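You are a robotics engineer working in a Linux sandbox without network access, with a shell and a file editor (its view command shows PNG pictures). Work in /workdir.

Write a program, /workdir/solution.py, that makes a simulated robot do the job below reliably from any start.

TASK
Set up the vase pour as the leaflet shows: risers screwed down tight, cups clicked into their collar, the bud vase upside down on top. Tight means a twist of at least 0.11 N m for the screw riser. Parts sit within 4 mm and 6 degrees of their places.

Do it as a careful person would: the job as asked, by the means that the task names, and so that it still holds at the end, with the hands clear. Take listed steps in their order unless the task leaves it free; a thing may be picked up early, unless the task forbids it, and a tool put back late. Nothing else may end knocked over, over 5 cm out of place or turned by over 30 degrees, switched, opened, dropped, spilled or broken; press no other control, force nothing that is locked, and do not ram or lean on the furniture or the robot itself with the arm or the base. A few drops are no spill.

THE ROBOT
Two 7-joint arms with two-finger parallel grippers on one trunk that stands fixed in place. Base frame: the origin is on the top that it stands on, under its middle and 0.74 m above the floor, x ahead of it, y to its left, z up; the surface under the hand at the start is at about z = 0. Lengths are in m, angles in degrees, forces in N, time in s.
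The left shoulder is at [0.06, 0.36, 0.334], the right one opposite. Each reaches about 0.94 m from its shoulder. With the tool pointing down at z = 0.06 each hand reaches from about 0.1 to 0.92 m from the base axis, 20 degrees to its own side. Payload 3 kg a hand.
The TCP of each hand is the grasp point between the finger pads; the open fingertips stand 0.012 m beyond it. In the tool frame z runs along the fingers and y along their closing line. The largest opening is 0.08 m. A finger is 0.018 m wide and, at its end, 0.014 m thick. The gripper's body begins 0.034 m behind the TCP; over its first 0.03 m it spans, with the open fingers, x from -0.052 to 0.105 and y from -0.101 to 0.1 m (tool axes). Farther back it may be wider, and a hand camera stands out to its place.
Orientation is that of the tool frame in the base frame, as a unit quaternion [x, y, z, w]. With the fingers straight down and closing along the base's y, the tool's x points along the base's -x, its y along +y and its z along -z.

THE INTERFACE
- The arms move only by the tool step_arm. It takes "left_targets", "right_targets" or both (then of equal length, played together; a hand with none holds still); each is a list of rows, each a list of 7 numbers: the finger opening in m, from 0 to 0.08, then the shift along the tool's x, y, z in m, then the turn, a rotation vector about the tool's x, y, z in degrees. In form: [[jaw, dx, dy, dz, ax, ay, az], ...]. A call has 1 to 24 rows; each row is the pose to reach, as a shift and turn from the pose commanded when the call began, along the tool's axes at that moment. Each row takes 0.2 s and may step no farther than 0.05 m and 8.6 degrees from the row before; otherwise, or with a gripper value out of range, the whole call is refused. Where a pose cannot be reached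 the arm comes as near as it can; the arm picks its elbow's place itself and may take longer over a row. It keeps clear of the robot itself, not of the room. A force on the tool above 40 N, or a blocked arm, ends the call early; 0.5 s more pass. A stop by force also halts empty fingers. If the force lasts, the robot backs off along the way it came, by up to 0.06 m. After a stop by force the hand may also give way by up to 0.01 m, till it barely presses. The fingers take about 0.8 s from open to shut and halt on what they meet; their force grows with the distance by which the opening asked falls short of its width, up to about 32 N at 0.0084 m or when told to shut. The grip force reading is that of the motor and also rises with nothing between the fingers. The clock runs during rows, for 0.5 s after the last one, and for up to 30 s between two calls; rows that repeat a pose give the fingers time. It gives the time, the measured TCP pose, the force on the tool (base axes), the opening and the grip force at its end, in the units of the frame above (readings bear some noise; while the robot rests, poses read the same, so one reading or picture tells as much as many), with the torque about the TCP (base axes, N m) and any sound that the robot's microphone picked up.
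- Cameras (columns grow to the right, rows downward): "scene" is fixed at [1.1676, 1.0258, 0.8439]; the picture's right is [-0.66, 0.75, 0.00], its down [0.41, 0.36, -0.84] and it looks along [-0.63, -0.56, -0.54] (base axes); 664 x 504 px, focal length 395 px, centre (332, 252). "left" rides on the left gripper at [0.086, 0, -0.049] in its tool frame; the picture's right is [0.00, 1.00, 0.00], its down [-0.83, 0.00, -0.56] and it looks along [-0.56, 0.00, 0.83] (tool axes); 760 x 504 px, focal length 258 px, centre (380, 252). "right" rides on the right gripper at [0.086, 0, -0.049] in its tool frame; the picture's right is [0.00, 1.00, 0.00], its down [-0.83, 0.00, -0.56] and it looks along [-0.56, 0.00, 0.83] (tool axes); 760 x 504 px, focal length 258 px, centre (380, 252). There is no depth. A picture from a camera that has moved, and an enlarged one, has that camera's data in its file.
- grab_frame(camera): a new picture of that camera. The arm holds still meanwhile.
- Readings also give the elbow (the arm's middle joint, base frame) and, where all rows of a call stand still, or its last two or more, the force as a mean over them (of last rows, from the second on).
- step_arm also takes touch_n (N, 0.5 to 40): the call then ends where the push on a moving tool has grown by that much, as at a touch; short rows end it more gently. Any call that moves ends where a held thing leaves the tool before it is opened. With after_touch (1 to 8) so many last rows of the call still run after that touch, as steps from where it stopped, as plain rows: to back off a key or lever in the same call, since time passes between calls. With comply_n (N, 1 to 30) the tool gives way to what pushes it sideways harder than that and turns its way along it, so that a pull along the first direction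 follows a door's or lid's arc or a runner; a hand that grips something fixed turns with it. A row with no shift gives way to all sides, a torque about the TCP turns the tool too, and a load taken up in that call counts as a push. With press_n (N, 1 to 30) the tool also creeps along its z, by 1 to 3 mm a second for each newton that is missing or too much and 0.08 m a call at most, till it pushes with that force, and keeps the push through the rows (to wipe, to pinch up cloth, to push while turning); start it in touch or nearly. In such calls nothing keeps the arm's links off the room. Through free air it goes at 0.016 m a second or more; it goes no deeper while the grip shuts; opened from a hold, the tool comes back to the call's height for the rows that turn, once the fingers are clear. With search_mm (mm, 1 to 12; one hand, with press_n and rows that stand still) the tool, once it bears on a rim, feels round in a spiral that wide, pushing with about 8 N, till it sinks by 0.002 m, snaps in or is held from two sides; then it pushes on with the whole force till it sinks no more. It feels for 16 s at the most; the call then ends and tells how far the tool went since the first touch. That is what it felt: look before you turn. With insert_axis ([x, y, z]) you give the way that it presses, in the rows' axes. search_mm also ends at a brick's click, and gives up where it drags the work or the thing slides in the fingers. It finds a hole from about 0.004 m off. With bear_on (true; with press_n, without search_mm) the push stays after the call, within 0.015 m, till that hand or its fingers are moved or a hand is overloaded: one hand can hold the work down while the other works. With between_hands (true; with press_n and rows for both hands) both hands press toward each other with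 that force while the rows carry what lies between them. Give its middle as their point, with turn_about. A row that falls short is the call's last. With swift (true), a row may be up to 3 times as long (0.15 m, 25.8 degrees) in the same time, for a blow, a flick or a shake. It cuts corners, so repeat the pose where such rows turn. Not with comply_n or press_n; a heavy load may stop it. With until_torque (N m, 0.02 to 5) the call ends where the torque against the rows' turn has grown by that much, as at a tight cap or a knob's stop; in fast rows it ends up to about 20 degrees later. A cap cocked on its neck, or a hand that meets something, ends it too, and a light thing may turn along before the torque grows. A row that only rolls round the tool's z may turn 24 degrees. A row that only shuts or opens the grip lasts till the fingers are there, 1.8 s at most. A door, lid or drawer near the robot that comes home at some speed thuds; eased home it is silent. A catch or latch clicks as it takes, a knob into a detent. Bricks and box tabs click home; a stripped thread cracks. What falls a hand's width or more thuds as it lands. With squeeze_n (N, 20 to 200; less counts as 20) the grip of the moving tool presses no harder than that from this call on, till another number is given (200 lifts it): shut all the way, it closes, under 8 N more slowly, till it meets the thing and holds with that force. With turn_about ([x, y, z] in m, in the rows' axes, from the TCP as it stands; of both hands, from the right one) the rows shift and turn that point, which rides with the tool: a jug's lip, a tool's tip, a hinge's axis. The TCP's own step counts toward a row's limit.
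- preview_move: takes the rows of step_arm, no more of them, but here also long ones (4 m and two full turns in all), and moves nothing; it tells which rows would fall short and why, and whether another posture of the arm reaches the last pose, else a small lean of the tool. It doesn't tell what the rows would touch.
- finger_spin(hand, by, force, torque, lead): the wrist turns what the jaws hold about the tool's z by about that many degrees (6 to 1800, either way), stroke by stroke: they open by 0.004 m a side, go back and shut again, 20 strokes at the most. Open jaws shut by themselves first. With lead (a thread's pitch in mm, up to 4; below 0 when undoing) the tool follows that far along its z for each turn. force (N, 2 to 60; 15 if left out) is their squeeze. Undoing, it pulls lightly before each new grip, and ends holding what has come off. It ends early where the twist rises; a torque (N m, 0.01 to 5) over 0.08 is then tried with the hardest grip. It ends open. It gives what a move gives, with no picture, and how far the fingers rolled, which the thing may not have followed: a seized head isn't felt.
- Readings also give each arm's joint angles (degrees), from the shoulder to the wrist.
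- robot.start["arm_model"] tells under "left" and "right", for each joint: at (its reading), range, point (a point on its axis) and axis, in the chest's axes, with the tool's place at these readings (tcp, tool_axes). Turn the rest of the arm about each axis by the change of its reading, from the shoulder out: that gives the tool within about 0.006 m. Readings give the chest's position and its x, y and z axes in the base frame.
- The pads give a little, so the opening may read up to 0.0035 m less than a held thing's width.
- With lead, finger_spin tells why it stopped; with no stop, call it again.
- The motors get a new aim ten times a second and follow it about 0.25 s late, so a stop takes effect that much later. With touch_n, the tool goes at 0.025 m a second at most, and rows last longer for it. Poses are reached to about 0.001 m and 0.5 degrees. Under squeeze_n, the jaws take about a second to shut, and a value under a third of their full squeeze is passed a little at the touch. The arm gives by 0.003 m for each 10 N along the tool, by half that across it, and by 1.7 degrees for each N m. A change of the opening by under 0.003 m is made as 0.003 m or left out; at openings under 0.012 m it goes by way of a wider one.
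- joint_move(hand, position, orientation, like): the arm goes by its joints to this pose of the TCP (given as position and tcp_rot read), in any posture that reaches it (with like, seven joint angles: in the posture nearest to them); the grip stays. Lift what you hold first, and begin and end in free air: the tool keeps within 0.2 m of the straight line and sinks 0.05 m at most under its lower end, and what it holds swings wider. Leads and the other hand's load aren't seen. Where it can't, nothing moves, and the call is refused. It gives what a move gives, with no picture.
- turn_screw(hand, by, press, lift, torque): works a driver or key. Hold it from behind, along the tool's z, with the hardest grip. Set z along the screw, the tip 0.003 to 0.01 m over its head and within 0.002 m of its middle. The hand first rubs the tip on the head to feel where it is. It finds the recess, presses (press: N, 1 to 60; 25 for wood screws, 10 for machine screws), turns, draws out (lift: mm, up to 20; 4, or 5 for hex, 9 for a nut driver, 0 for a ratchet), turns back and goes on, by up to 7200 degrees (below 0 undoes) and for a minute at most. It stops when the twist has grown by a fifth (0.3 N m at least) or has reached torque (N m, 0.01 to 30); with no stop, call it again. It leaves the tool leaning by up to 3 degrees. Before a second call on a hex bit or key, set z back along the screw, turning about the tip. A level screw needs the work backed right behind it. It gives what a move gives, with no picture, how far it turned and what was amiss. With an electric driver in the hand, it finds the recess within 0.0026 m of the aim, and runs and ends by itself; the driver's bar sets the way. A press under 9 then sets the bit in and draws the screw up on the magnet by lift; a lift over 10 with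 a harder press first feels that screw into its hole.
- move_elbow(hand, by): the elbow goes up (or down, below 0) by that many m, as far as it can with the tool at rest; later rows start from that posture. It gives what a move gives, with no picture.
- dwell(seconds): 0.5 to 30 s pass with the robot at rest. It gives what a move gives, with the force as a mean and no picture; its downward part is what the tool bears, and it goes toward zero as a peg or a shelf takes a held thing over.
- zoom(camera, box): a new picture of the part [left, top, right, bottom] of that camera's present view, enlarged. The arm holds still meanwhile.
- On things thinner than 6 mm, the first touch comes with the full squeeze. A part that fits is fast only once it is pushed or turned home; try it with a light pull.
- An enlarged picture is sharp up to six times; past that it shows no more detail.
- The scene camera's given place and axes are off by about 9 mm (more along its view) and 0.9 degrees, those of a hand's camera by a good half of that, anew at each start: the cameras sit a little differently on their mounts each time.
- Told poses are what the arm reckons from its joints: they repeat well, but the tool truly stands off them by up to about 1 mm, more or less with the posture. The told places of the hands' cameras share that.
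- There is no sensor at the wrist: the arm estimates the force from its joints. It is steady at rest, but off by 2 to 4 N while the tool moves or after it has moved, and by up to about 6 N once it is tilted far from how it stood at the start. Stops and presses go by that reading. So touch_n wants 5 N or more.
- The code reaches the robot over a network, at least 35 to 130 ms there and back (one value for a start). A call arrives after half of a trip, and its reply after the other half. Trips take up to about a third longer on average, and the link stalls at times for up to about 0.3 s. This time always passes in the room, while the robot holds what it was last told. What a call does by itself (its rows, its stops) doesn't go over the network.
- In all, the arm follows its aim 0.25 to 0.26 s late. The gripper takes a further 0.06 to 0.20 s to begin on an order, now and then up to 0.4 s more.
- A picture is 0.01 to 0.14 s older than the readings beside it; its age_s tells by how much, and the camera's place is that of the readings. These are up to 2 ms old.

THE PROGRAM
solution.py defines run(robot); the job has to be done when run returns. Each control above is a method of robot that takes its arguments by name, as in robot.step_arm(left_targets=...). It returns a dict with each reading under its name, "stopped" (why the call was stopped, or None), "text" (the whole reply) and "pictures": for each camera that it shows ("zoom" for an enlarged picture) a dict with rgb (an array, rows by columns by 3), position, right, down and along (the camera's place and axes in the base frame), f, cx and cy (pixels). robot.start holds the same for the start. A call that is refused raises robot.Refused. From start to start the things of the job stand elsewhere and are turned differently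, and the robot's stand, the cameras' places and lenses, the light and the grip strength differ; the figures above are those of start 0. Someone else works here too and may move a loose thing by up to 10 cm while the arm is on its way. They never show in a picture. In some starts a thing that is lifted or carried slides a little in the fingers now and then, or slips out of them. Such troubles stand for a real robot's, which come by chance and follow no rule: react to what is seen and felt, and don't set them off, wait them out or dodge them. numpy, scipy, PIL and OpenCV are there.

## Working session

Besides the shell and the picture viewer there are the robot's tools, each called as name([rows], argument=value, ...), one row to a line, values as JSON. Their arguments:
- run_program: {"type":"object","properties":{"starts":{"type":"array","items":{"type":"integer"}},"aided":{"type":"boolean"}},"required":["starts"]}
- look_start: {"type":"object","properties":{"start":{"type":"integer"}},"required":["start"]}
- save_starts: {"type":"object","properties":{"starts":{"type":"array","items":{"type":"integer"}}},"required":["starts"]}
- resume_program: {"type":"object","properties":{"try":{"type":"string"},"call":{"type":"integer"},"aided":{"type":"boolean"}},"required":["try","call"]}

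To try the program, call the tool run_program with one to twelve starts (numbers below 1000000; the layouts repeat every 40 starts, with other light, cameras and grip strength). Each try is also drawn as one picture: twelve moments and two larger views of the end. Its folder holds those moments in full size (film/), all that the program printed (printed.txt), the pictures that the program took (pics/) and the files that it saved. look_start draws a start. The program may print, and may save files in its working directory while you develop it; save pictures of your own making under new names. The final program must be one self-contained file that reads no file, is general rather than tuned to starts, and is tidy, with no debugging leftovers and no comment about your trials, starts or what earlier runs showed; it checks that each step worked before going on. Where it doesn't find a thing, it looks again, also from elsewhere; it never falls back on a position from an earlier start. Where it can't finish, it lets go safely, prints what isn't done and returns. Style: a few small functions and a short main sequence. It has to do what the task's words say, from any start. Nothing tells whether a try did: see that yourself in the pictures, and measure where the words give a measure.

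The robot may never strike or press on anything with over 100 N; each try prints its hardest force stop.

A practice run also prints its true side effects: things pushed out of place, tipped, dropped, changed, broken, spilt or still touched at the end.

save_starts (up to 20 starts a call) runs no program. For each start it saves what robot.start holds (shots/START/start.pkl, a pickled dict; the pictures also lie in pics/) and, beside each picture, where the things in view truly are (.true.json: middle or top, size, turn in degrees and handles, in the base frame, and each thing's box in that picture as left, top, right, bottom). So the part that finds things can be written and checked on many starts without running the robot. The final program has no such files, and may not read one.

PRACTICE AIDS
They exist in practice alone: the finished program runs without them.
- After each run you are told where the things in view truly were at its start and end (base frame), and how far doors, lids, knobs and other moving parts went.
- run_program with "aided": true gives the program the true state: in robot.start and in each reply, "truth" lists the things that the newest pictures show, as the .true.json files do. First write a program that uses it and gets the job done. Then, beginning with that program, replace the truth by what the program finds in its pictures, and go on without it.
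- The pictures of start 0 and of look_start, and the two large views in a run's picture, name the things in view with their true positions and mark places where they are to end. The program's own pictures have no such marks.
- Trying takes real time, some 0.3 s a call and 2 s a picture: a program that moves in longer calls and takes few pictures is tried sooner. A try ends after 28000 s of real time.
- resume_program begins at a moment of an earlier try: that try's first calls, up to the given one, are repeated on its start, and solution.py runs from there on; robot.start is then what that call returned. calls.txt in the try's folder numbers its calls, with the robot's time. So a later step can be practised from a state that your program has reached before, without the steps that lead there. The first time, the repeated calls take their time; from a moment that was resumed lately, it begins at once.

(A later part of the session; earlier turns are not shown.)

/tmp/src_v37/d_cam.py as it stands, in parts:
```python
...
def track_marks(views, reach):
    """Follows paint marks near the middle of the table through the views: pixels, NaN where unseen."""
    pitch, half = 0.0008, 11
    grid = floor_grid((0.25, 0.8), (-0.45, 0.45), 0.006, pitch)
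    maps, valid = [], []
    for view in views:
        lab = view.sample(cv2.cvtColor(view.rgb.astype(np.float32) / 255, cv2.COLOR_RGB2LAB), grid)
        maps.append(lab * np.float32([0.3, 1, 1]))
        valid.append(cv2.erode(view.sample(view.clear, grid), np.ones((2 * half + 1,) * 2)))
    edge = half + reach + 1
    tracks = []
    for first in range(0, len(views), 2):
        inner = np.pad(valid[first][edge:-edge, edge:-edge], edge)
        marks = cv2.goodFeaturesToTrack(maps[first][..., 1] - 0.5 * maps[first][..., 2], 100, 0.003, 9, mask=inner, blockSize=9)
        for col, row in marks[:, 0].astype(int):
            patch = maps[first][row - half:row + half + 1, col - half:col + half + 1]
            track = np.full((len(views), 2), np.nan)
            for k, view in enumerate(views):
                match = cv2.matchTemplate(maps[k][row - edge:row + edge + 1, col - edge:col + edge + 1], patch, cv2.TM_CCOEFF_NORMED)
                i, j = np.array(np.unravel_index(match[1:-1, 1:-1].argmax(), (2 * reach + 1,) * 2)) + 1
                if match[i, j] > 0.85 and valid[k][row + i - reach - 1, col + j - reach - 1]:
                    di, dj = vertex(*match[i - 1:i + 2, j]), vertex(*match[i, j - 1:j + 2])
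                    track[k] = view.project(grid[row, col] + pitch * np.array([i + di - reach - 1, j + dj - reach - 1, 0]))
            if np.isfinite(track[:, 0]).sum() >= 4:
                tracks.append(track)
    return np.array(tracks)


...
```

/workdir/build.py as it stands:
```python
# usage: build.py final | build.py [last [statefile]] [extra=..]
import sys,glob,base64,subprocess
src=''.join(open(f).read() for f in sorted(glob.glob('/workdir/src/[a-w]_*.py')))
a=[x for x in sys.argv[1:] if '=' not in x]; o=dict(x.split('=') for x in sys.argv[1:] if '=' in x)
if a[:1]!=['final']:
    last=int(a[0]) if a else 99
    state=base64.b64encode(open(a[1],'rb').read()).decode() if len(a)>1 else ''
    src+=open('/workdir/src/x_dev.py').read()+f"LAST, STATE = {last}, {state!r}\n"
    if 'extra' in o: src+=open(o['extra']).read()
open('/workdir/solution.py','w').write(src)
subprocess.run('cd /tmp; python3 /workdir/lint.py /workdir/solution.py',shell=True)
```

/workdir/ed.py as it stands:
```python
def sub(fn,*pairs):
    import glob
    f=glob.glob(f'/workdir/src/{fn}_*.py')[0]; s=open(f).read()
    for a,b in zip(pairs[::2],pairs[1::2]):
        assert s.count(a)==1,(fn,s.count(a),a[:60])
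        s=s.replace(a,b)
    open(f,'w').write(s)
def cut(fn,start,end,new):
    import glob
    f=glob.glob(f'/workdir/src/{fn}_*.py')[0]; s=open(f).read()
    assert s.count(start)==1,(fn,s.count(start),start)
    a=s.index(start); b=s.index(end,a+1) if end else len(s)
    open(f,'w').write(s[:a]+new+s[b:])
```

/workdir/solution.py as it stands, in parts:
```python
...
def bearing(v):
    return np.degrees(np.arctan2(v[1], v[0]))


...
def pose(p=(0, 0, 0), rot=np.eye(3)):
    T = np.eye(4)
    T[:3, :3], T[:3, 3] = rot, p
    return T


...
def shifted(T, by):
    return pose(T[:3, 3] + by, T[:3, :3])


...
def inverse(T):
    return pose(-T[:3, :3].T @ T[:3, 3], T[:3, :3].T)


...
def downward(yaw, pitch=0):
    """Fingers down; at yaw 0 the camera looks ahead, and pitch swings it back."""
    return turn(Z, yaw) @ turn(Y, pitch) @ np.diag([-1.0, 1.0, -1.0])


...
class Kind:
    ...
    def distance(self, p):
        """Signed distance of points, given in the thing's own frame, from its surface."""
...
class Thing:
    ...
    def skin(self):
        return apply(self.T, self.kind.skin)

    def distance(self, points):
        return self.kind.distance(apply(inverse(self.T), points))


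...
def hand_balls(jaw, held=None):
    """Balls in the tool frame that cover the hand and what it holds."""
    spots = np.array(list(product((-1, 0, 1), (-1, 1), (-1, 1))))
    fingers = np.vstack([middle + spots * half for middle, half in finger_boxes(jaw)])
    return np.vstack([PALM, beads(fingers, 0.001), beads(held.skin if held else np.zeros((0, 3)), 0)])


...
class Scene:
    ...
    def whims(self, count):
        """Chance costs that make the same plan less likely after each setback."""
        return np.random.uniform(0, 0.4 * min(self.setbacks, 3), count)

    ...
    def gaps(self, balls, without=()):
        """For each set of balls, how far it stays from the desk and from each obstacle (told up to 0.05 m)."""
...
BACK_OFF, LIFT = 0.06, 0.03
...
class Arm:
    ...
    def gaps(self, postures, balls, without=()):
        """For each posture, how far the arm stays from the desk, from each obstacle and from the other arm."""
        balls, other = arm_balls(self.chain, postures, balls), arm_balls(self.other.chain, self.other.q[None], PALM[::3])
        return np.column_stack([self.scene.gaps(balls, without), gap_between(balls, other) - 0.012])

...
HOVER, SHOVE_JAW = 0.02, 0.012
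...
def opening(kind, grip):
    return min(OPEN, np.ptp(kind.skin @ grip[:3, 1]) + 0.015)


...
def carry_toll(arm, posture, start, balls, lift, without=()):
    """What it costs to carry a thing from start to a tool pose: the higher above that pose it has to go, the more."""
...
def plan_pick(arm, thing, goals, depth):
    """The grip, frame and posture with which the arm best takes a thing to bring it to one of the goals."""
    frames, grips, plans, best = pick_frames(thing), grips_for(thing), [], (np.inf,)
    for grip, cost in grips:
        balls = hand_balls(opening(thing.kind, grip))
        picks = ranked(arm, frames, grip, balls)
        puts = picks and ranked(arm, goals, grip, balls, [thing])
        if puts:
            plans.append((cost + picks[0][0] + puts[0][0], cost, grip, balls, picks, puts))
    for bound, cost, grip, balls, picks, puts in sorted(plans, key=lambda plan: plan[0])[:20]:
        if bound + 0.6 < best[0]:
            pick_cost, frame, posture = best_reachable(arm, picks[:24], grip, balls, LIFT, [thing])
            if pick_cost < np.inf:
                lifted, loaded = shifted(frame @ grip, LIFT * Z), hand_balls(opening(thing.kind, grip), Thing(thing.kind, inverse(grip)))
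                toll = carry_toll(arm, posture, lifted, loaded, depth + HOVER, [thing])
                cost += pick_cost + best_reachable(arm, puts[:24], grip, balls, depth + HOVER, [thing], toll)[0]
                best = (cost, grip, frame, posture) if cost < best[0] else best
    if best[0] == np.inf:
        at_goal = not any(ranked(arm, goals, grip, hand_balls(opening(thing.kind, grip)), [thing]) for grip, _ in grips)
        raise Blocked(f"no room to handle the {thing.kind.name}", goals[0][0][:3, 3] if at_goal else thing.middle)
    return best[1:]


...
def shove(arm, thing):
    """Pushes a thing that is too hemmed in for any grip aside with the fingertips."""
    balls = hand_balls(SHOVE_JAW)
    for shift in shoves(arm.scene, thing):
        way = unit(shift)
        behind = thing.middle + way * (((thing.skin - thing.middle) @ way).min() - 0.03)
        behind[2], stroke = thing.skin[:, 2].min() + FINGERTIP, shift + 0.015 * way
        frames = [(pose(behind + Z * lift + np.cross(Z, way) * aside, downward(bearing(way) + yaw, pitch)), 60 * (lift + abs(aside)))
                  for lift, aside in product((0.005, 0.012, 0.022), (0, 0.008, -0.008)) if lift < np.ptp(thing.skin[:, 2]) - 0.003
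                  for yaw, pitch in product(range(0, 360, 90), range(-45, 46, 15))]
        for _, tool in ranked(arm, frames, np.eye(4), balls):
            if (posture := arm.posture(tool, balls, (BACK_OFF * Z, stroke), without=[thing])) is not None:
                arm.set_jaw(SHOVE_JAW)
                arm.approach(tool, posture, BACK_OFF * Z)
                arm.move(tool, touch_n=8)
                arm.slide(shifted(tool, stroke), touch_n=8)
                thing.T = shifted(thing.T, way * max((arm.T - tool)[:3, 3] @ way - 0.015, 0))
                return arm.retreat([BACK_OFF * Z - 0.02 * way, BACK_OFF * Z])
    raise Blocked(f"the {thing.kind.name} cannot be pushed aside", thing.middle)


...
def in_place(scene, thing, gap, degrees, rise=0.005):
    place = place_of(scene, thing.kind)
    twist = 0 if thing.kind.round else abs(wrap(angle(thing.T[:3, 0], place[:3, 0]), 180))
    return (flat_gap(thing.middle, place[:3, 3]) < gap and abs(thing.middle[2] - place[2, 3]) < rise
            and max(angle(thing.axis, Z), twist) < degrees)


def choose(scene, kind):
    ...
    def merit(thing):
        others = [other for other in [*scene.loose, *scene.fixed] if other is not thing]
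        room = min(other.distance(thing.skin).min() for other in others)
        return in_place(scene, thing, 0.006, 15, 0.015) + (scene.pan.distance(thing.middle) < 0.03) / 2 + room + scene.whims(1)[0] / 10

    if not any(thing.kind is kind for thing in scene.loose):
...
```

```bash
cd /workdir && cat src/f_world.py src/g_arm.py
```

```text
# ---------------------------------------------------------------- room to move

def rod(a, b, radius):
    """A row of balls, each as x, y, z and radius."""
    return np.linspace([*a, radius], [*b, radius], 2 + int(np.linalg.norm(np.subtract(a, b)) / radius))


def beads(points, radius):
    return np.column_stack([points, np.full(len(points), radius)])


PALM = np.vstack([rod((x, -y, z), (x, y, z), radius) for x, y, z, radius in (
    (0, 0.078, -0.068, 0.036), (0.011, 0.092, -0.046, 0.014), (-0.011, 0.092, -0.046, 0.014),
    (-0.044, 0.01, -0.05, 0.013), (-0.04, 0.01, -0.072, 0.019), (0.08, 0.008, -0.071, 0.029),
    (0.045, 0.005, -0.09, 0.026), (0.012, 0.068, -0.137, 0.032), (-0.012, 0.068, -0.137, 0.032),
    (0, 0, -0.135, 0.05), (0, 0, -0.175, 0.052), (0, 0, -0.235, 0.062))])
# The forearm from the wrist on: along its own axis, and along the wrist's axis, to which side it bulges.
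FOREARM = np.array([[-back, aside] for back, bulge in ((0, 0.075), (0.06, 0.07), (0.12, 0.06), (0.18, 0.05), (0.24, 0.02))
                    for aside in (0, bulge)] + [[-0.3, 0]])
ARM_RADIUS = 0.085


def hand_balls(jaw, held=None):
    """Balls in the tool frame that cover the hand and what it holds."""
    spots = np.array(list(product((-1, 0, 1), (-1, 1), (-1, 1))))
    fingers = np.vstack([middle + spots * half for middle, half in finger_boxes(jaw)])
    return np.vstack([PALM, beads(fingers, 0.001), beads(held.skin if held else np.zeros((0, 3)), 0)])


def carried(balls, poses):
    """Balls of a moving frame at each of its poses."""
    points = balls[:, :3] @ poses[:, :3, :3].transpose(0, 2, 1) + poses[:, None, :3, 3]
    return np.concatenate([points, np.broadcast_to(balls[:, 3:], (*points.shape[:2], 1))], 2)


def arm_balls(chain, postures, hand):
    """Balls that cover hand, wrist and forearm in each posture."""
    poses, joints, directions = chain.forward(postures)
    mirrored = np.sign(chain.axes[4] @ (chain.points[5] - chain.points[3]))
    centres = np.concatenate([joints[:, 5:6] + mirrored * FOREARM @ directions[:, 4:6], joints[:, 3:4]], 1)
    return np.concatenate([carried(hand, poses), np.insert(centres, 3, ARM_RADIUS, 2)], 1)


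def gap_between(a, b):
    """For two sets of balls, or two equally long series of them, how far they stay apart."""
    apart = np.linalg.norm(a[..., :, None, :3] - b[..., None, :, :3], axis=-1)
    return (apart - a[..., :, None, 3] - b[..., None, :, 3]).min((-1, -2))


PAN_PIECES = [cuboid((0, 0, -0.007), (0.25, 0.2, 0.006)),
              *(cuboid((side * 0.126, 0, 0), (0.022, 0.218, 0.02)) for side in (-1, 1)),
              *(cuboid((0, side * 0.0985, 0), (0.273, 0.022, 0.02)) for side in (-1, 1)),
              *(post(stud - Z * 0.01, 0.006, STUD_TIP) for stud in STUDS)]


class Scene:
    """What is known of the desk: furniture that stays, the pan, the parts built on it and the loose ones."""

    def __init__(self):
        self.fixed, self.boards, self.built, self.loose = [], [], [], []
        self.pan = self.studs = self.desk = self.block = None
        self.cleared, self.setbacks = np.zeros(3), 0

    def part(self, kind):
        """The pan, or what was last built in of a kind, if anything."""
        return {thing.kind: thing for thing in [self.pan, *self.built]}.get(kind)

    def count(self, kind):
        return sum(thing.kind is kind for thing in self.built)

    def stack(self):
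        """The cups and their collar, as far as they are built, from the bottom up."""
        return [self.part(kind) for kind in (WIDE, COLLAR, SLIM) if self.part(kind)]

    def whims(self, count):
        """Chance costs that make the same plan less likely after each setback."""
        return np.random.uniform(0, 0.4 * min(self.setbacks, 3), count)

    def obstacles(self):
        pan = [Thing(piece.kind, self.pan.T @ piece.T) for piece in PAN_PIECES] if self.pan else []
        return [*self.fixed, *self.boards, *pan, *self.built, *self.loose]

    def give(self, thing):
        """How far the hand may brush a thing aside; after several setbacks, light ones that lie about yield a little."""
        lies_about = thing.kind in (RISER, SLIM, COLLAR, LEVEL) and thing.middle[2] < 0.035 and thing in self.loose
        return lies_about * 0.003 * np.clip(self.setbacks - 2, 0, 3)

    def gaps(self, balls, without=()):
        """For each set of balls, how far it stays from the desk and from each obstacle (told up to 0.05 m)."""
        points, radii = balls[..., :3], balls[..., 3]
        gaps = [(points[..., 2] - radii).min(-1)]
        for thing in self.obstacles():
            if thing not in without:
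                local = apply(inverse(thing.T), points)
                near = (np.abs(local) - thing.kind.half).max(-1) < radii + 0.05
                gap = np.full(radii.shape, 0.05)
                gap[near] = thing.kind.distance(local[near]) - radii[near] + self.give(thing)
                gaps.append(gap.min(-1))
        return np.minimum(np.stack(gaps, -1), 0.05)

    def risk(self, balls, without=()):
        """For each set of balls, a cost that grows as things come close and is infinite where they touch."""
        gaps = self.gaps(balls, without)
        return np.where(gaps.min(-1) > 0, np.exp(-np.abs(gaps) / 0.005).sum(-1), np.inf)

    def inland(self, point):
        """How far a point is inside the desk's edge."""
        return cv2.pointPolygonTest(self.desk, tuple(point[:2]), True)

    def hems_in(self, thing):
        """Whether a thing that rests on the desk or a board is close to something that cannot be moved."""
        firm = [other for other in self.obstacles() if other not in self.loose + self.boards]
        return thing.skin[:, 2].min() < 0.015 and min(other.distance(thing.skin).min() for other in firm) < 0.03

    def drop(self, thing):
        """How far a thing is above the desk, a board, the pan's floor or the canvas; below 0 if sunk in."""
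        skin, floor = thing.skin, 0
        for other in self.obstacles():
            if other.kind in (BOARD, CANVAS, PAN_PIECES[0].kind) and other.middle[2] < thing.middle[2] - 0.005:
                over = (np.abs(apply(inverse(other.T), skin)) < other.kind.half)[:, :2].all(1)
                floor = np.maximum(floor, over * (other.middle[2] + other.kind.half[2]))
        return (skin[:, 2] - floor).min()

    def doubt(self, thing):
        """A cost for a pose in which a thing floats or is sunk."""
        on_stud = self.pan and min(flat_gap(thing.middle, stud) for stud in apply(self.pan.T, STUDS)) < 0.006
        return 0.25 * (thing.axis[2] < 0.9) if on_stud else np.clip(40 * (abs(self.drop(thing)) - 0.003), 0, 0.25)

    def move_pan(self, T):
        for thing in self.built:
            thing.T = T @ inverse(self.pan.T) @ thing.T
        self.pan.T = T

    def free_spots(self, thing, radius, liking, shoulder, count=6):
        """Level places with room around them where a thing of that radius can be put down, the best liked first."""
        spots = floor_grid((0.3, 0.76), (-0.52, 0.53), 0, 0.015).reshape(-1, 3)
        spots = spots[[self.inland(spot) > 0.05 + radius for spot in spots]]
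        for board in self.boards:
            inside = (np.abs(apply(inverse(board.T), spots)) - board.kind.half)[:, :2].max(1)
            spots[inside < 0, 2] = board.kind.height
            spots = spots[np.abs(inside) > radius + 0.005]
        others = [other for other in self.obstacles() if other is not thing and other not in self.boards]
        room = np.min([np.minimum(other.distance(spots + Z * 0.015) - 0.05 * (other.kind is CANVAS),
                                  other.distance(spots + Z * 0.25) - 0.09) for other in others], 0) - radius
        far = np.linalg.norm((spots - shoulder)[:, :2], axis=1)
        awkward = np.maximum(0.44 - np.hypot(spots[:, 0] - shoulder[0], np.abs(spots[:, 1]) - abs(shoulder[1])), far - 0.68)
        score = np.where((room > 0.012) & (far < 0.75), np.minimum(room, 0.09), -1) + liking(spots) - 0.6 * awkward.clip(0)
        best = []
        while len(best) < count and score.max() > -1:
            best.append(spots[score.argmax()])
            score[np.linalg.norm(spots - best[-1], axis=1) < 0.07] = -1
        return best


# ---------------------------------------------------------------- the arms

DETOURS = [np.radians([turn_in, -lift, 0, bend, 0, wrist, 0]) for lift, bend, wrist, turn_in in sorted(
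    product((0, 12, 25, 45), (0, 20, -20), (0, 35), (0, 15, -15)), key=np.linalg.norm)]
BACK_OFF, LIFT = 0.06, 0.03
LEVELS = (0, 0.075, 0.09, 0.11, 0.135, 0.16, 0.195, 0.23, 0.28, 0.33, 0.38)


class Arm:
    """One arm with its hand and camera; held is the thing in the fingers, posed in the tool frame, and grasp a view of it."""

    def __init__(self, robot, side, scene):
        self.robot, self.side, self.scene, self.chain = robot, side, scene, Chain(robot.start, side)
        self.mirror = np.array([1, 1 if side == "right" else -1, 1])
        self.fix, self.gain, self.jaw = np.eye(4), np.ones(3), OPEN
        self.held = self.grasp = self.other = None
        self.read(robot.start)

    def read(self, reply):
        side = self.side
        self.T = pose(reply[f"{side}_position"], Rotation.from_quat(reply[f"{side}_tcp_rot"]).as_matrix())
        self.q, self.width = np.radians(reply[f"{side}_joint angles"]), reply[f"{side}_width"]
        if self.held and self.width < 0.5 * self.held.kind.half[1]:
            name, self.held = self.held.kind.name, None
            raise Trouble(f"the {name} is no longer in the fingers")

    def call(self, control, **arguments):
        try:
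            reply = getattr(self.robot, control)(**arguments)
        except self.robot.Refused as refusal:
            raise Refusal(f"{control} was refused: {refusal}") from None
        self.read(reply)
        return reply

    def rows(self, poses, start=None):
        moves = [inverse(self.T if start is None else start) @ T for T in poses]
        rows = [[self.jaw, *T[:3, 3], *Rotation.from_matrix(T[:3, :3]).as_rotvec(degrees=True)] for T in moves]
        return {f"{self.side}_targets": np.array(rows).tolist()}

    def set_jaw(self, jaw, **options):
        if jaw != self.jaw or options:
            self.jaw = jaw
            self.call("step_arm", **self.rows([self.T] * 2), **options)

    def slide(self, goal, step=0.025, start=None, **options):
        """Moves the tool toward goal in a straight line, gently if it holds something; tells whether nothing stopped it."""
        start = self.T if start is None else start
        poses = line(start, goal, min(step, 0.012), 5) if self.held else line(start, goal, step, 7)
        return not any(self.call("step_arm", **self.rows(poses[k:k + 24]), **options)["stopped"]
                       for k in range(0, len(poses), 24))

    def arrives(self, goal, **options):
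        """Slides to goal, unless the tool is there already; tells whether it got there."""
        return np.abs(goal - self.T).max() < 0.0005 or (
            self.slide(goal, **options) and np.linalg.norm((goal - self.T)[:3, 3]) < 0.005)

    def move(self, goal, **options):
        if not self.arrives(goal, **options):
            raise Trouble(f"the {self.side} hand was held up")

    def sink(self, goal):
        """Feels its way toward goal till the tool is held up; tells whether that happened."""
        while True:
            before = self.T
            if self.slide(goal, step=0.002, touch_n=5):
                return False
            if np.linalg.norm((self.T - before)[:3, 3]) < 0.0015:
                return True

    def gaps(self, postures, balls, without=()):
        """For each posture, how far the arm stays from the desk, from each obstacle and from the other arm."""
        balls, other = arm_balls(self.chain, postures, balls), arm_balls(self.other.chain, self.other.q[None], PALM[::3])
        return np.column_stack([self.scene.gaps(balls, without), gap_between(balls, other) - 0.012])

    def is_clear(self, postures, balls, margin=0.0, without=()):
        return self.gaps(postures, balls, without).min() > margin

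    def keeps_off(self, postures, balls, margin, without=()):
        """Whether the arm keeps a gap of margin, less only near the ends, when it passes through postures."""
        gaps, tips = self.gaps(postures, balls, without), carried(balls, self.chain.forward(postures)[0])[:, len(PALM), :3]
        need = [gaps[end] - 0.2 * np.abs(gaps[end]) - 0.0005 + 0.15 * np.linalg.norm(tips - tips[end], axis=1)[:, None]
                for end in (0, -1)]
        return np.all(gaps >= np.minimum(np.minimum(*need), margin))

    def way(self, posture, T, shift):
        """The postures on a straight way from T, or None."""
        return self.chain.follow(posture, [T, *line(T, shifted(T, shift), 0.015, 7)])

    def can_leave(self, posture, T, exits, balls, margin=0.0, without=()):
        ways = (self.way(posture, T, shift) for shift in exits)
        return all(way is not None and self.is_clear(way, balls, margin, without) for way in ways)

    def posture(self, T, balls, exits=(Z * 0.01,), margin=0.0, without=()):
        """A posture that reaches T and can leave it by each of the shifts in exits, or None."""
        return next((q for q in self.chain.postures(T) if self.can_leave(q, T, exits, balls, margin, without)), None)

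    def swing(self, posture):
        """Goes to a posture by the joints, in pieces that bow little, so as to keep to the way that was checked."""
        between, size = (self.q + posture) / 2, np.abs(posture - self.q)
        middle, end = self.chain.forward(np.array([between, posture]))[0]
        bow = (middle - (self.T + end) / 2)[:3, 3]
        if size[:6].max() < 1.2 and np.linalg.norm(bow) < 0.1 and middle[2, 3] > min(self.T[2, 3], end[2, 3]) - 0.025:
            try:
                if self.call("joint_move", hand=self.side, position=end[:3, 3].tolist(), like=np.degrees(posture).tolist(),
                             orientation=Rotation.from_matrix(end[:3, :3]).as_quat().tolist())["stopped"]:
                    raise Trouble(f"the {self.side} arm was held up")
                return
            except Refusal:
                if size.max() < 0.2:
                    raise
        self.swing(between)
        self.swing(posture)

    def course(self, posture, start, goal, level, exits):
        """The postures on a straight way from start by way of level to goal, if the exits stay open there, or None."""
        postures = self.chain.follow(posture, [start, *arch(start, goal, level, 0.02, 6)])
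        if postures is not None and self.chain.room(postures[-1]) > 10 and self.can_leave(postures[-1], goal, exits, PALM[:0]):
            return postures

    def glide(self, goal, exits=()):
        """Goes to goal by the lowest straight way after which the exits stay open; tells whether there is one."""
        for level in LEVELS:
            postures = self.course(self.q, self.T, goal, level, exits)
            if postures is not None and self.keeps_off(postures, hand_balls(self.width, self.held), 0.016):
                stops = self.T, raised(self.T, level), raised(goal, level), goal
                for start, stop in zip(stops, stops[1:]):
                    self.move(stop, start=start)  # From the planned start, so that a half turn goes the checked way round.
                return True
        return False

    def travel(self, goal, posture, may_rise=True):
        """Swings to goal, rising and sinking at the ends and bending its way as far as the things between ask for."""
        balls, ends = hand_balls(self.width, self.held), []
        for level in LEVELS[:1] + LEVELS[3::2]:
            rise, sink = (Z * max(level - T[2, 3], 0) for T in (self.T, goal))
            up, down = self.way(self.q, self.T, rise), self.way(posture, goal, sink)
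            if not may_rise or up is None or not (self.keeps_off(up, balls, 0) and self.is_clear(up[-1:], balls)):
                rise, up = np.zeros(3), [self.q]
            if down is not None and self.is_clear(down, balls):
                ends.append((rise, sink, up[-1], down[-1]))
        for detour, (rise, sink, first, last) in product(DETOURS, ends):
            stops = [first, (first + last) / 2 + detour, last] if detour.any() else [first, last]
            postures = np.vstack([np.linspace(a, b, 4 + int(np.abs(a - b).max() / 0.07)) for a, b in zip(stops, stops[1:])])
            room = self.chain.room(postures)
            if room.min() > min(7, room[0], room[-1]) - 1 and self.keeps_off(postures, balls, 0.03):
                if not self.arrives(shifted(self.T, rise)):
                    return self.travel(goal, posture, may_rise=False)
                for stop in stops[1:]:
                    self.swing(stop)
                return self.move(goal, touch_n=10) if sink.any() else None
        if not self.glide(goal):
            self.edge_away(balls)
            raise Trouble(f"no free way for the {self.side} arm")

    def edge_away(self, balls):
        """Moves a little way toward where the arm has most room, so that the next plan begins from there."""
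        def crowding(shift):
            way = self.way(self.q, self.T, shift)
            return np.inf if way is None else np.exp(-self.gaps(way[-1:], balls) / 0.02).sum() + self.chain.strain(way[-1])

        self.retreat(sorted(BACK_OFF * unit([v for v in product((-1, 0, 1), (-1, 0, 1), (0, 1)) if any(v)]), key=crowding))

    def approach(self, T, posture, shift):
        """Goes to where a straight move back along shift ends at T; what is held is carried low and evenly."""
        if not (self.held and self.glide(shifted(T, shift), (-shift, -shift - BACK_OFF * T[:3, 2]))):
            if (way := self.way(posture, T, shift)) is None:
                raise Trouble(f"the {self.side} hand cannot come in straight")
            self.travel(shifted(T, shift), way[-1])

    def retreat(self, shifts):
        """Moves by the first of the shifts that leaves room, or else by the one that leaves the most."""
        balls, options = hand_balls(self.width, self.held), []
        for shift in shifts:
            way = self.way(self.q, self.T, shift)
            if way is not None:
                options.append((min(self.gaps(way[1:], balls).min(), 0), shift))
        if options:
            self.move(shifted(self.T, max(options, key=lambda option: option[0])[1]), step=0.015)

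    def park(self):
        """Makes room for the other arm."""
        if self.T[1, 3] * self.mirror[1] > -0.39 or self.T[2, 3] < 0.3:
            for x, y in product((0.42, 0.52), (-0.46, -0.4)):
                rest = pose(self.mirror * (x, y, 0.34), downward(0))
                if (posture := self.posture(rest, PALM)) is not None:
                    return self.travel(rest, posture)

    def look(self):
        picture = self.robot.grab_frame(camera=self.side)["pictures"][self.side]
        return View.of(picture, self.width, self.fix, self.gain)

    def look_from(self, tools):
        """A view from each of the tool poses that can be reached."""
        self.set_jaw(OPEN)
        views = []
        for T in tools:
            posture = self.posture(T, hand_balls(OPEN), margin=0.03)
            if posture is not None:
                self.travel(T, posture)
                views.append(self.look())
        return views

    def inspect(self, thing):
        """Two close views of a thing, from either side."""
        heights = max(0.2, 1.8 * thing.kind.reach) + np.array([0, 0.06, 0.13])
        outward = bearing(thing.middle - self.chain.points[0]) + (0, 20, -20)[self.scene.setbacks % 3]
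        for height, aside, yaw, back in product(heights, (0, 0.5, -0.5), outward + np.array([0, 40, -40]), (0.1, 0.5, -0.2)):
            eyes = [thing.middle + height * (Z + turn(Z, yaw) @ (-back, aside + side, 0)) for side in (-0.55, 0.55)]
            tools = [eye_pose(eye, yaw, 22 - 50 * back) for eye in eyes]
            if all(self.posture(T, hand_balls(OPEN), margin=0.03) is not None for T in tools):
                return self.look_from(tools)
        raise Trouble(f"no place to see the {thing.kind.name} from")


def arm_for(arms, point):
    """The arm on the side of point, with the other one parked."""
    arm = arms[int(point[1] > 0.1)]
    arm.other.park()
    return arm


def move_together(arms, paths, **options):
    """Plays a path for each arm, each beginning at the arm's present aim; tells whether nothing stopped them."""
    for k in range(1, len(paths[0]), 24):
        rows = [arm.rows(path[k:k + 24], path[k - 1]) for arm, path in zip(arms, paths)]
        reply = arms[0].call("step_arm", **rows[0], **rows[1], **options)
        arms[1].read(reply)
        if reply["stopped"]:
            return False
    return True
```

```bash
cd /workdir && cat src/h_survey.py src/j_canvas.py
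```

```text
# ---------------------------------------------------------------- looking over the desk

# Eye, yaw and pitch of the right hand's views; the left hand takes their mirror images.
CROSSING_VIEWS = [((0.56, 0.01, 0.3), 200, 30), ((0.51, 0.09, 0.29), 110, 52), ((0.44, -0.17, 0.3), 60, 0),
                  ((0.52, 0, 0.3), -40, 30), ((0.48, -0.05, 0.36), 0, 25)]
SURVEY_VIEWS = [((0.42, -0.2, 0.4), 0, 22), ((0.62, -0.14, 0.37), 20, 28), ((0.62, -0.44, 0.37), 0, 28),
                ((0.42, -0.44, 0.39), 0, 22)]
STANDPOINTS = [(0, 0, 0), (-0.06, 0.07, 0.05), (0.07, 0.03, -0.03)]
PARTS = {CANVAS: 1, WIDE: 1, VASE: 1, SLIM: 1, RISER: 4, COLLAR: 1, LEVEL: 1}
TEAL_STAIN = np.array([-0.063, 0.013, -0.004])


def tour(arms, side, stations, shift=(0, 0, 0)):
    arm = arms[side]
    arm.other.park()
    return arm.look_from([eye_pose(arm.mirror * np.add(eye, shift), arm.mirror[1] * yaw, pitch)
                          for eye, yaw, pitch in stations])


def first_look(arms, shift):
    """Calibrates both hand cameras; gives each one's survey views, and the crossing views of both."""
    sides, crossing = [], []
    for side, arm in enumerate(arms):
        close, wide = tour(arms, side, CROSSING_VIEWS, shift), tour(arms, side, SURVEY_VIEWS, shift)
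        arm.fix, arm.gain = calibrate(close + wide)
        sides.append([replace(view, fix=arm.fix, gain=arm.gain) for view in wide])
        crossing += [replace(view, fix=arm.fix, gain=arm.gain) for view in close]
    return sides, crossing


def find_pan(views):
    """The pan, with its x axis pointing away from the teal stain, as in the leaflet."""
    for pan in search(PAN, 1, views):
        stain = TEAL_STAIN + floor_grid((-0.012, 0.012), (-0.012, 0.012), 0, 0.002)
        return Thing(PAN, max((pan.T, pan.T @ pose(rot=turn(Z, 180))),
                              key=lambda T: occupied(views, "teal", apply(T, stain)).sum()))
    raise Trouble("the pan is not in sight")


def blobs(mask, grid, least):
    """The flat coordinates of the cells of each connected patch that has least cells or more."""
    count, labels = cv2.connectedComponents(cv2.morphologyEx(mask.astype(np.uint8), cv2.MORPH_OPEN, np.ones((2, 2))))
    return [np.float32(grid[labels == k, :2]) for k in range(1, count) if np.sum(labels == k) >= least]


def map_room(scene, views, crossing):
    """Notes the pan, the desk's outline, the boards and all that must not be touched."""
    pan = find_pan(views)
    known = search(CANVAS, 1, views, [pan], 0.036, ANY_MOTION)
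    leaflet = search(LEAFLET, 1, views + crossing, [pan, *known], least=0.35)
    boards = search(BOARD, 2, views, least=0.2)
    grid = floor_grid((0.1, 0.95), (-0.85, 0.7), 0.002, 0.01)
    wood = blobs(occupied(views, "wood", grid) > 0.4, grid, 200)
    if not (known and leaflet and wood and len(boards) == 2):
        raise Trouble("the canvas, the leaflet or a parts board is not in sight")
    desk = cv2.convexHull(np.vstack(wood))
    (_, wall), (front, left) = desk[:, 0].min(0), desk[:, 0].max(0)
    strange = np.min([thing.distance(grid + Z * 0.02) for thing in [pan, *known, *leaflet]], 0) > 0.045
    strange &= (grid[..., 0] < front - 0.02) & (grid[..., 1] > wall + 0.02) & (grid[..., 1] < left - 0.2)
    cloth = occupied(views, "grey", grid + Z * 0.02) - occupied(views, "blue", grid + Z * 0.02) > 0.6
    heaps = blobs(cloth & strange, grid, 60)
    scene.fixed = [*leaflet, cuboid((0.5, wall - 0.035, 0.5), (1.4, 0.1, 1)),
                   cuboid((0, 0, -0.02), (0.15, 0.1, 0.049), known[0].T),
                   *(post(np.array([0.05, y, 0]), 0.11, 0.14) for y in (-0.36, 0.36)),
                   *(cuboid((0, 0, 0.085), (*size, 0.17), pose((*middle, 0), turn(Z, yaw)))
                     for middle, size, yaw in map(cv2.minAreaRect, heaps))]
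    scene.pan, scene.boards, scene.desk, scene.block = pan, boards, desk, known[0].T
    scene.studs = sorted(STUDS, key=lambda stud: -apply(pan.T, stud)[1])  # Far ones first: no riser is carried over another.


def find_parts(scene, sides):
    """Searches the desk, the pan and the canvas for the parts that are missing."""
    for kind, count in PARTS.items():
        near, far = sides[::-1] if kind in (CANVAS, WIDE, VASE) else sides
        furniture = [thing for thing in scene.fixed if kind is not CANVAS or thing.kind is LEAFLET]
        for views, ground in product((near, far), (0.036, 0.047, 0.012) if kind is CANVAS else (0.006, 0.064)):
            known = scene.built + scene.loose
            missing = count - sum(thing.kind is kind for thing in known)
            if missing > 0:
                found = search(kind, missing, views, known + furniture, ground, ANY_MOTION, doubt=scene.doubt)
                scene.loose += [thing for thing in found if scene.inland(thing.middle) > -0.03]


def recognise(scene, sides):
    """The loose things that still show where they were noted; a built part that has left its place is loose again."""
    found = []
    for thing in scene.loose + scene.built[len(STUDS):]:
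        views = sides[int(thing.middle[1] > 0.05)]
        seen, backing = refit(thing, views)
        if thing in scene.built:
            moved = backing > 0.5 and (flat_gap(seen.middle, thing.middle) > 0.008 or abs(seen.axis @ thing.axis) < 0.9)
            if not moved and sum(vacated(thing, view) for view in views) < 2:
                continue
            scene.built.remove(thing)
        if backing > 0.5:
            found.append(seen)
    return found


def survey(arms, scene):
    """Finds the pan and all loose parts, looking again from elsewhere while one is missing."""
    for shift in np.roll(STANDPOINTS, -(scene.setbacks // 2), 0):
        try:
            if scene.pan:
                sides = [tour(arms, side, SURVEY_VIEWS, shift) for side in (0, 1)]
                follow_pan(scene, sides[0] + sides[1])
                follow_stack(scene, sides[0])
            else:
                sides, crossing = first_look(arms, shift)
                map_room(scene, sides[0] + sides[1], crossing)
        except Trouble as trouble:
            print("Looking again:", trouble)
            continue
        scene.loose = recognise(scene, sides)
        find_parts(scene, sides)
        if len(scene.built + scene.loose) == sum(PARTS.values()):
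            return
    if not scene.pan:
        raise Trouble("the desk could not be made out")


def follow_pan(scene, views):
    """Notes where the pan is now; what is built on it has gone along."""
    pan, backing = best_fit(PAN, [scene.pan.T], views, outline(views, PAN.paint), FLAT_MOTION)
    if backing < 0.5:
        pan = find_pan(views)
        if pan.T[:3, 0] @ scene.pan.T[:3, 0] < 0:
            pan.T = pan.T @ pose(rot=turn(Z, 180))
    scene.move_pan(pan.T)


def follow_stack(scene, views):
    """Notes where the stacked parts stand if they have only slid on the canvas; they are shifted back as one, later."""
    for thing in scene.stack():
        starts = [thing.T, *(shifted(thing.T, 0.035 * heading(way)) for way in range(0, 360, 60))]
        seen, backing = best_fit(thing.kind, starts, views, outline(views, thing.kind.paint), FLAT_MOTION)
        if backing > 0.4:
            thing.T = seen.T


def look_closely(arm, thing):
    """Close views of a thing; the things around it must be where they were."""
    views = arm.inspect(thing)
    for other in arm.scene.loose + arm.scene.built[len(STUDS):]:
        hider = thing if thing.middle[2] > other.middle[2] else None
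        if np.linalg.norm(other.middle - thing.middle) < 0.2 and all(vacated(other, view, hider) for view in views):
            raise Trouble(f"the {other.kind.name} has moved")
    return views


def measure(arm, thing, doubt=None):
    """Looks closely at a thing and notes its pose, and in the same views those of the canvas and pan under it."""
    scene, views = arm.scene, look_closely(arm, thing)
    if thing is scene.pan:
        return follow_pan(scene, views)
    seen, backing = refit(thing, views, doubt)
    twins = [other for other in scene.built if other.kind is thing.kind and other is not thing]
    if backing < 0.4 or any(twin.distance(seen.middle) < 0 for twin in twins):
        scene.loose = [other for other in scene.loose if other is not thing]
        raise Trouble(f"the {thing.kind.name} is not where it was")
    canvas = scene.part(CANVAS)
    if canvas and canvas is not thing and flat_gap(seen.middle, canvas.middle) < 0.1:
        pan, top = (fit(base, outline(views, base.kind.paint), FLAT_MOTION, (3, 2, 1.5, 1, 1)) for base in (scene.pan, canvas))
        scene.move_pan(pan.T)
        canvas.T = top.T
    thing.T = seen.T @ FLIP if thing.kind is LEVEL and lacks_vial(seen, views) else seen.T


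def locate(arm, thing):
    """Measures a thing that lies about, which may be either way round and must touch the ground."""
    measure(arm, thing, arm.scene.doubt)
    drop = arm.scene.drop(thing)
    thing.T = shifted(thing.T, -Z * drop * (abs(drop) < 0.004))
    return thing


# ---------------------------------------------------------------- carrying the canvas between both hands

CORNER_PLAY, CLAMP_FORCE = 0.012, 10
CANVAS_BALLS = beads(floor_grid((-0.092, 0.093), (-0.069, 0.07), 0, 0.023).reshape(-1, 3), 0.0085)
# Ways to hold the corners, the safest first: the leans of the fingers, and how far their tips reach below the lower edge.
CRADLES = [((10, 15, 5), 0.011), ((15, 10, 20, 5, 25), 0.008), ((15, 5, 25, 35), -0.004)]


def corner_grips(corner, leans, below):
    """Tool poses in the canvas's frame with the open fingers astride a corner, each with its cost."""
    edge = CANVAS.half * (corner - Z) - unit(corner) * OPEN / 2
    return [(pose(edge, downward(bearing(corner), lean)) @ pose((-0.009, 0, below - FINGERTIP), turn(Z, spin)), rank)
            for rank, lean in enumerate(leans) for spin in (0, 180)]


def eased(grip, play=CORNER_PLAY):
    """A corner grip with the fingers drawn away from the canvas by play."""
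    return shifted(grip, play * unit(grip[:3, 3] * (X + Y)))


def corner_plans(arm, canvas, grips, path, without):
    """Cost, grip, first posture and body of the ways in which an arm can keep one of the grips along a path."""
    balls, plans = hand_balls(OPEN), []
    for grip, cost in grips:
        ends = np.vstack([path[[0, -1]] @ T for T in (grip, eased(grip))])
        if arm.scene.risk(carried(balls, ends), without).max() < np.inf:
            for posture in arm.chain.postures(canvas.T @ grip):
                postures = arm.chain.follow(posture, path @ grip)
                if postures is not None and arm.scene.gaps(arm_balls(arm.chain, postures, balls), without).min() > 0:
                    body = arm_balls(arm.chain, postures[::3], PALM[::3])
                    plans.append((cost + arm.chain.strain(postures).max() + arm.scene.whims(1)[0], grip, posture, body))
    return plans


def best_carry(arms, canvas, place, cradle, without):
    """The goal, the carrying height and each arm's plan that keep the arms farthest from trouble, or None."""
    for height in (0.09, 0.115, 0.145):
        options = []
        for (goal, _), (a, b) in product(like_frames(CANVAS, place), product((-1, 1), repeat=2)):
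            corner, path = a * X + b * Y, np.array([canvas.T, *arch(canvas.T, goal, height, 0.02, 5)])
            if (canvas.T[:3, :3] @ corner)[1] < 0 and arms[0].scene.gaps(carried(CANVAS_BALLS, path[3:-2]), without).min() > 0.008:
                for right, left in product(*(corner_plans(arm, canvas, corner_grips(side * corner, *cradle), path, without)
                                             for arm, side in zip(arms, (1, -1)))):
                    gap = gap_between(right[3], left[3]).min()
                    if gap > 0.01:
                        options.append((right[0] + left[0] + 0.04 / gap, goal, height, (right, left)))
        if options:
            return min(options, key=lambda option: option[0])[1:]


def plan_carry(arms, canvas, place):
    """The goal, the carrying height, and each arm's grip and posture; clearing the way goes before a less safe hold."""
    scene = arms[0].scene
    for rank, cradle in enumerate(CRADLES):
        if best := best_carry(arms, canvas, place, cradle, [canvas]):
            return *best[:2], [plan[1:3] for plan in best[2]]
        if scene.setbacks < 3 + 2 * rank and (best := best_carry(arms, canvas, place, cradle, scene.loose)):
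            raise Blocked("no room to carry the canvas", [plan[3][..., :3] for plan in best[2]])
    raise Blocked("no way to carry the canvas", canvas.middle)


def draw_together(arms, by):
    """Moves each hand toward the other one; gives the force with which they then push on what is between them."""
    span, steps = unit((arms[1].T - arms[0].T)[:3, 3]), np.linspace(0, by, 2 + int(abs(by) / 0.002))
    move_together(arms, [[shifted(arm.T, side * step * span) for step in steps] for arm, side in zip(arms, (1, -1))])
    reply = arms[0].call("dwell", seconds=0.5)
    arms[1].read(reply)
    return np.subtract(reply["left_force"], reply["right_force"]) @ span / 2


def has_tipped(arms, holds):
    """Whether the hands are closer together than the corners of a canvas that lies square between them."""
    square, span = (np.linalg.norm((a - b)[:3, 3]) for a, b in ([grip for grip, _ in holds], [arm.T for arm in arms]))
    return square - span > 0.003 + 0.001 * arms[0].scene.setbacks


def clamp(arms, canvas, holds):
    """Presses two opposite corners between the hands; gives each hand's aim in the canvas's frame."""
    for arm in arms:
        arm.park()
    for arm, (grip, posture) in zip(arms[::-1], holds[::-1]):
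        arm.set_jaw(OPEN)
        arm.approach(canvas.T @ eased(grip), posture, BACK_OFF * Z)
    if any(vacated(canvas, arm.look()) for arm in arms):
        raise Trouble("the canvas has moved")
    for arm, (grip, _) in zip(arms, holds):
        arm.move(canvas.T @ eased(grip), touch_n=8)
    idle = draw_together(arms, CORNER_PLAY - 0.004)
    for play in np.arange(0.002, -0.015, -0.002):
        if draw_together(arms, 0.002) > idle + CLAMP_FORCE or has_tipped(arms, holds):
            break
    return [eased(grip, play) for grip, _ in holds]


def held_canvas(arms, grips):
    """The canvas's pose as the hands that clamp it give it."""
    frames = [arm.T @ inverse(grip) for arm, grip in zip(arms, grips)]
    have, want = (arms[1].T - arms[0].T)[:3, 3], frames[0][:3, :3] @ (grips[1] - grips[0])[:3, 3]
    return pose((frames[0] + frames[1])[:3, 3] / 2, turn(Z, bearing(have) - bearing(want)) @ frames[0][:3, :3])


def carry(arms, grips, goal, height=0.0, step=0.012, **options):
    """Takes the clamped canvas to goal by way of height; tells whether nothing stopped it."""
    now = held_canvas(arms, grips)
    poses = np.array([now, *arch(now, goal, height, step, 3)])
    return move_together(arms, [poses @ grip for grip in grips], **options)


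def let_down(arms, grips, level):
    """Lowers the canvas till it bears, at most to level."""
    for _ in range(8):
        now = held_canvas(arms, grips)
        if carry(arms, grips, shifted(now, Z * (level - now[2, 3])), step=0.002, touch_n=5):
            return
        if now[2, 3] - held_canvas(arms, grips)[2, 3] < 0.001:
            return


def lay_canvas(arms, canvas, place):
    """Carries the canvas to its place and lets it down there; if it does not lift squarely, it is put back."""
    goal, height, holds = plan_carry(arms, canvas, place)
    grips, rest = clamp(arms, canvas, holds), canvas.T
    try:
        if has_tipped(arms, holds) or not carry(arms, grips, raised(rest, height)) or has_tipped(arms, holds):
            raise Trouble("the canvas does not sit square between the hands")
        rest = goal
        if not all(carry(arms, grips, shifted(goal, Z * 0.018), level) for level in (height, 0)):
            raise Trouble("the canvas was held up on its way")
    finally:
        let_down(arms, grips, rest[2, 3] - 0.004)
        canvas.T = held_canvas(arms, grips)
        draw_together(arms, -CORNER_PLAY - 0.005)
        for arm in arms:
            arm.retreat([BACK_OFF * Z, -BACK_OFF * arm.T[:3, 2]])
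```

```bash
cd /workdir && sed -n 108,124p src/d_cam.py && python3 - <<'EOF'
from ed import *
sub('d','''                match = cv2.matchTemplate(maps[k][row - edge:row + edge + 1, col - edge:col + edge + 1], patch, cv2.TM_CCOEFF_NORMED)
''','''                window = maps[k][row - edge:row + edge + 1, col - edge:col + edge + 1]
                match = cv2.matchTemplate(window, patch, cv2.TM_CCOEFF_NORMED)
''')
sub('i','''                lifted, loaded = shifted(frame @ grip, LIFT * Z), hand_balls(opening(thing.kind, grip), Thing(thing.kind, inverse(grip)))
                toll = carry_toll(arm, posture, lifted, loaded, depth + HOVER, [thing])
''','''                loaded = hand_balls(opening(thing.kind, grip), Thing(thing.kind, inverse(grip)))
                toll = carry_toll(arm, posture, shifted(frame @ grip, LIFT * Z), loaded, depth + HOVER, [thing])
''','''        frames = [(pose(behind + Z * lift + np.cross(Z, way) * aside, downward(bearing(way) + yaw, pitch)), 60 * (lift + abs(aside)))
                  for lift, aside in product((0.005, 0.012, 0.022), (0, 0.008, -0.008)) if lift < np.ptp(thing.skin[:, 2]) - 0.003
                  for yaw, pitch in product(range(0, 360, 90), range(-45, 46, 15))]
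''','''        spots = [(behind + Z * lift + np.cross(Z, way) * aside, 60 * (lift + abs(aside)))
                 for lift in (0.005, 0.012, 0.022) if lift < np.ptp(thing.skin[:, 2]) - 0.003 for aside in (0, 0.008, -0.008)]
        frames = [(pose(spot, downward(bearing(way) + yaw, pitch)), cost)
                  for (spot, cost), yaw, pitch in product(spots, range(0, 360, 90), range(-45, 46, 15))]
''')
sub('j','''    for height in (0.09, 0.115, 0.145):
        options = []
''','''    scene = arms[0].scene
    for height in (0.09, 0.115, 0.145):
        options = []
''','''< 0 and arms[0].scene.gaps(carried''','''< 0 and scene.gaps(carried''')
sub('k','''        return in_place(scene, thing, 0.006, 15, 0.015) + (scene.pan.distance(thing.middle) < 0.03) / 2 + room + scene.whims(1)[0] / 10
''','''        in_pan = scene.pan.distance(thing.middle) < 0.03
        return in_place(scene, thing, 0.006, 15, 0.015) + in_pan / 2 + room + scene.whims(1)[0] / 10
''')
EOF
sed -n 108,124p src/d_cam.py; cat t64.py; python3 build.py final; wc -l solution.py; python3 -m pyflakes solution.py 2>&1 | head
```

```text
        maps.append(lab * np.float32([0.3, 1, 1]))
        valid.append(cv2.erode(view.sample(view.clear, grid), np.ones((2 * half + 1,) * 2)))
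    edge = half + reach + 1
    tracks = []
    for first in range(0, len(views), 2):
        inner = np.pad(valid[first][edge:-edge, edge:-edge], edge)
        marks = cv2.goodFeaturesToTrack(maps[first][..., 1] - 0.5 * maps[first][..., 2], 100, 0.003, 9, mask=inner, blockSize=9)
        for col, row in marks[:, 0].astype(int):
            patch = maps[first][row - half:row + half + 1, col - half:col + half + 1]
            track = np.full((len(views), 2), np.nan)
            for k, view in enumerate(views):
                match = cv2.matchTemplate(maps[k][row - edge:row + edge + 1, col - edge:col + edge + 1], patch, cv2.TM_CCOEFF_NORMED)
                i, j = np.array(np.unravel_index(match[1:-1, 1:-1].argmax(), (2 * reach + 1,) * 2)) + 1
                if match[i, j] > 0.85 and valid[k][row + i - reach - 1, col + j - reach - 1]:
                    di, dj = vertex(*match[i - 1:i + 2, j]), vertex(*match[i, j - 1:j + 2])
                    track[k] = view.project(grid[row, col] + pitch * np.array([i + di - reach - 1, j + dj - reach - 1, 0]))
            if np.isfinite(track[:, 0]).sum() >= 4:
        maps.append(lab * np.float32([0.3, 1, 1]))
        valid.append(cv2.erode(view.sample(view.clear, grid), np.ones((2 * half + 1,) * 2)))
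    edge = half + reach + 1
    tracks = []
    for first in range(0, len(views), 2):
        inner = np.pad(valid[first][edge:-edge, edge:-edge], edge)
        marks = cv2.goodFeaturesToTrack(maps[first][..., 1] - 0.5 * maps[first][..., 2], 100, 0.003, 9, mask=inner, blockSize=9)
        for col, row in marks[:, 0].astype(int):
            patch = maps[first][row - half:row + half + 1, col - half:col + half + 1]
            track = np.full((len(views), 2), np.nan)
            for k, view in enumerate(views):
                window = maps[k][row - edge:row + edge + 1, col - edge:col + edge + 1]
                match = cv2.matchTemplate(window, patch, cv2.TM_CCOEFF_NORMED)
                i, j = np.array(np.unravel_index(match[1:-1, 1:-1].argmax(), (2 * reach + 1,) * 2)) + 1
                if match[i, j] > 0.85 and valid[k][row + i - reach - 1, col + j - reach - 1]:
                    di, dj = vertex(*match[i - 1:i + 2, j]), vertex(*match[i, j - 1:j + 2])
                    track[k] = view.project(grid[row, col] + pitch * np.array([i + di - reach - 1, j + dj - reach - 1, 0]))
# exposure of carried parts to a fall near the desk's edge
import mock,sys,io,contextlib
from mock import *
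from collections import defaultdict
H=defaultdict(list); cur={}
step=Robot.step_arm
def note(s,k,T):
    a=s.arms.get(k)
    if a and a.held:
        th=Thing(a.held.kind,T@a.held.T); fall=max(th.skin[:,2].min()-0.005,0)
        up=abs(th.axis[2])>0.95 and th.kind not in (SLIM,VASE) or th.kind is LEVEL
        sig=0.01+fall*(0.2 if up else 0.55)
        rec=cur.setdefault(id(a.held),[]) ; 
        if not rec: H[th.kind.name].append(rec); cur[id(a.held),0]=a.held
        rec.append((0.4*np.exp(-s.scene.inland(th.middle)/sig),fall))
def step_arm(s,left_targets=None,right_targets=None,**kw):
    for k,rows in(('left',left_targets),('right',right_targets)):
        if rows and 'touch_n' not in kw and np.abs(np.array(rows)[:,1:]).max()>0.013:
            T0=s.T(k)
            for r in rows: note(s,k,T0@pose(r[1:4],Rotation.from_rotvec(r[4:],degrees=True).as_matrix()))
    return step(s,left_targets,right_targets,**kw)
Robot.step_arm=step_arm
jm=Robot.joint_move; J=[0]
def joint_move(s,hand,position,orientation,like):
    if s.arms.get(hand) and s.arms[hand].held:
        J[0]+=1
        for T in line(s.T(hand),pose(position,Rotation.from_quat(orientation).as_matrix()),0.024,10): note(s,hand,T)
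    return jm(s,hand,position,orientation,like)
Robot.joint_move=joint_move
tot=0;sb=0
for s in map(int,sys.argv[1:]):
    o=io.StringIO()
    with contextlib.redirect_stdout(o): trial(s)
    L=o.getvalue().strip().split('\n'); sb+=o.getvalue().count('Setback')
    if 'built 10' not in L[-1] or '!!' in o.getvalue(): print(o.getvalue())
    tot+=float(L[-1].split('cpu ')[1].split()[0])
print('setbacks',sb,'cpu',tot,'swings with load',J[0])
for k,R in H.items(): print('%-9s n %3d  mean hazard %.4f  max fall %.3f rows %.0f'%(k,len(R),np.mean([np.mean([h for h,_ in r]) for r in R]),np.mean([max(f for _,f in r) for r in R]),np.mean([len(r) for r in R])))
unused: ['run']
1972 solution.py
python3.13: No module named pyflakes
```

```bash
cd /workdir && export OMP_NUM_THREADS=1 OPENBLAS_NUM_THREADS=1; (timeout 550 python3 t64.py 1 3 21 23 25 > /tmp/a.log 2>&1 &  timeout 550 python3 t64.py 24 26 27 28 29 > /tmp/b.log 2>&1; wait); tail -n 12 /tmp/a.log /tmp/b.log; cp solution.py /tmp/solution_v38.py; rm -rf /tmp/src_v38; cp -r src /tmp/src_v38
```

```text
==> /tmp/a.log <==
setbacks 5 cpu 266.0 swings with load 18
riser     n  25  mean hazard 0.0101  max fall 0.076 rows 49
vase      n   6  mean hazard 0.0816  max fall 0.268 rows 96
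level     n   5  mean hazard 0.0005  max fall 0.082 rows 35
wide cup  n   8  mean hazard 0.0005  max fall 0.065 rows 45
collar    n   5  mean hazard 0.0042  max fall 0.174 rows 54
slim cup  n   5  mean hazard 0.0452  max fall 0.212 rows 56

==> /tmp/b.log <==
setbacks 5 cpu 245.0 swings with load 5
riser     n  32  mean hazard 0.0066  max fall 0.057 rows 42
level     n   5  mean hazard 0.0034  max fall 0.082 rows 37
wide cup  n   6  mean hazard 0.0010  max fall 0.096 rows 50
collar    n   5  mean hazard 0.0024  max fall 0.156 rows 59
slim cup  n   5  mean hazard 0.0448  max fall 0.194 rows 57
vase      n   5  mean hazard 0.0871  max fall 0.310 rows 111
```

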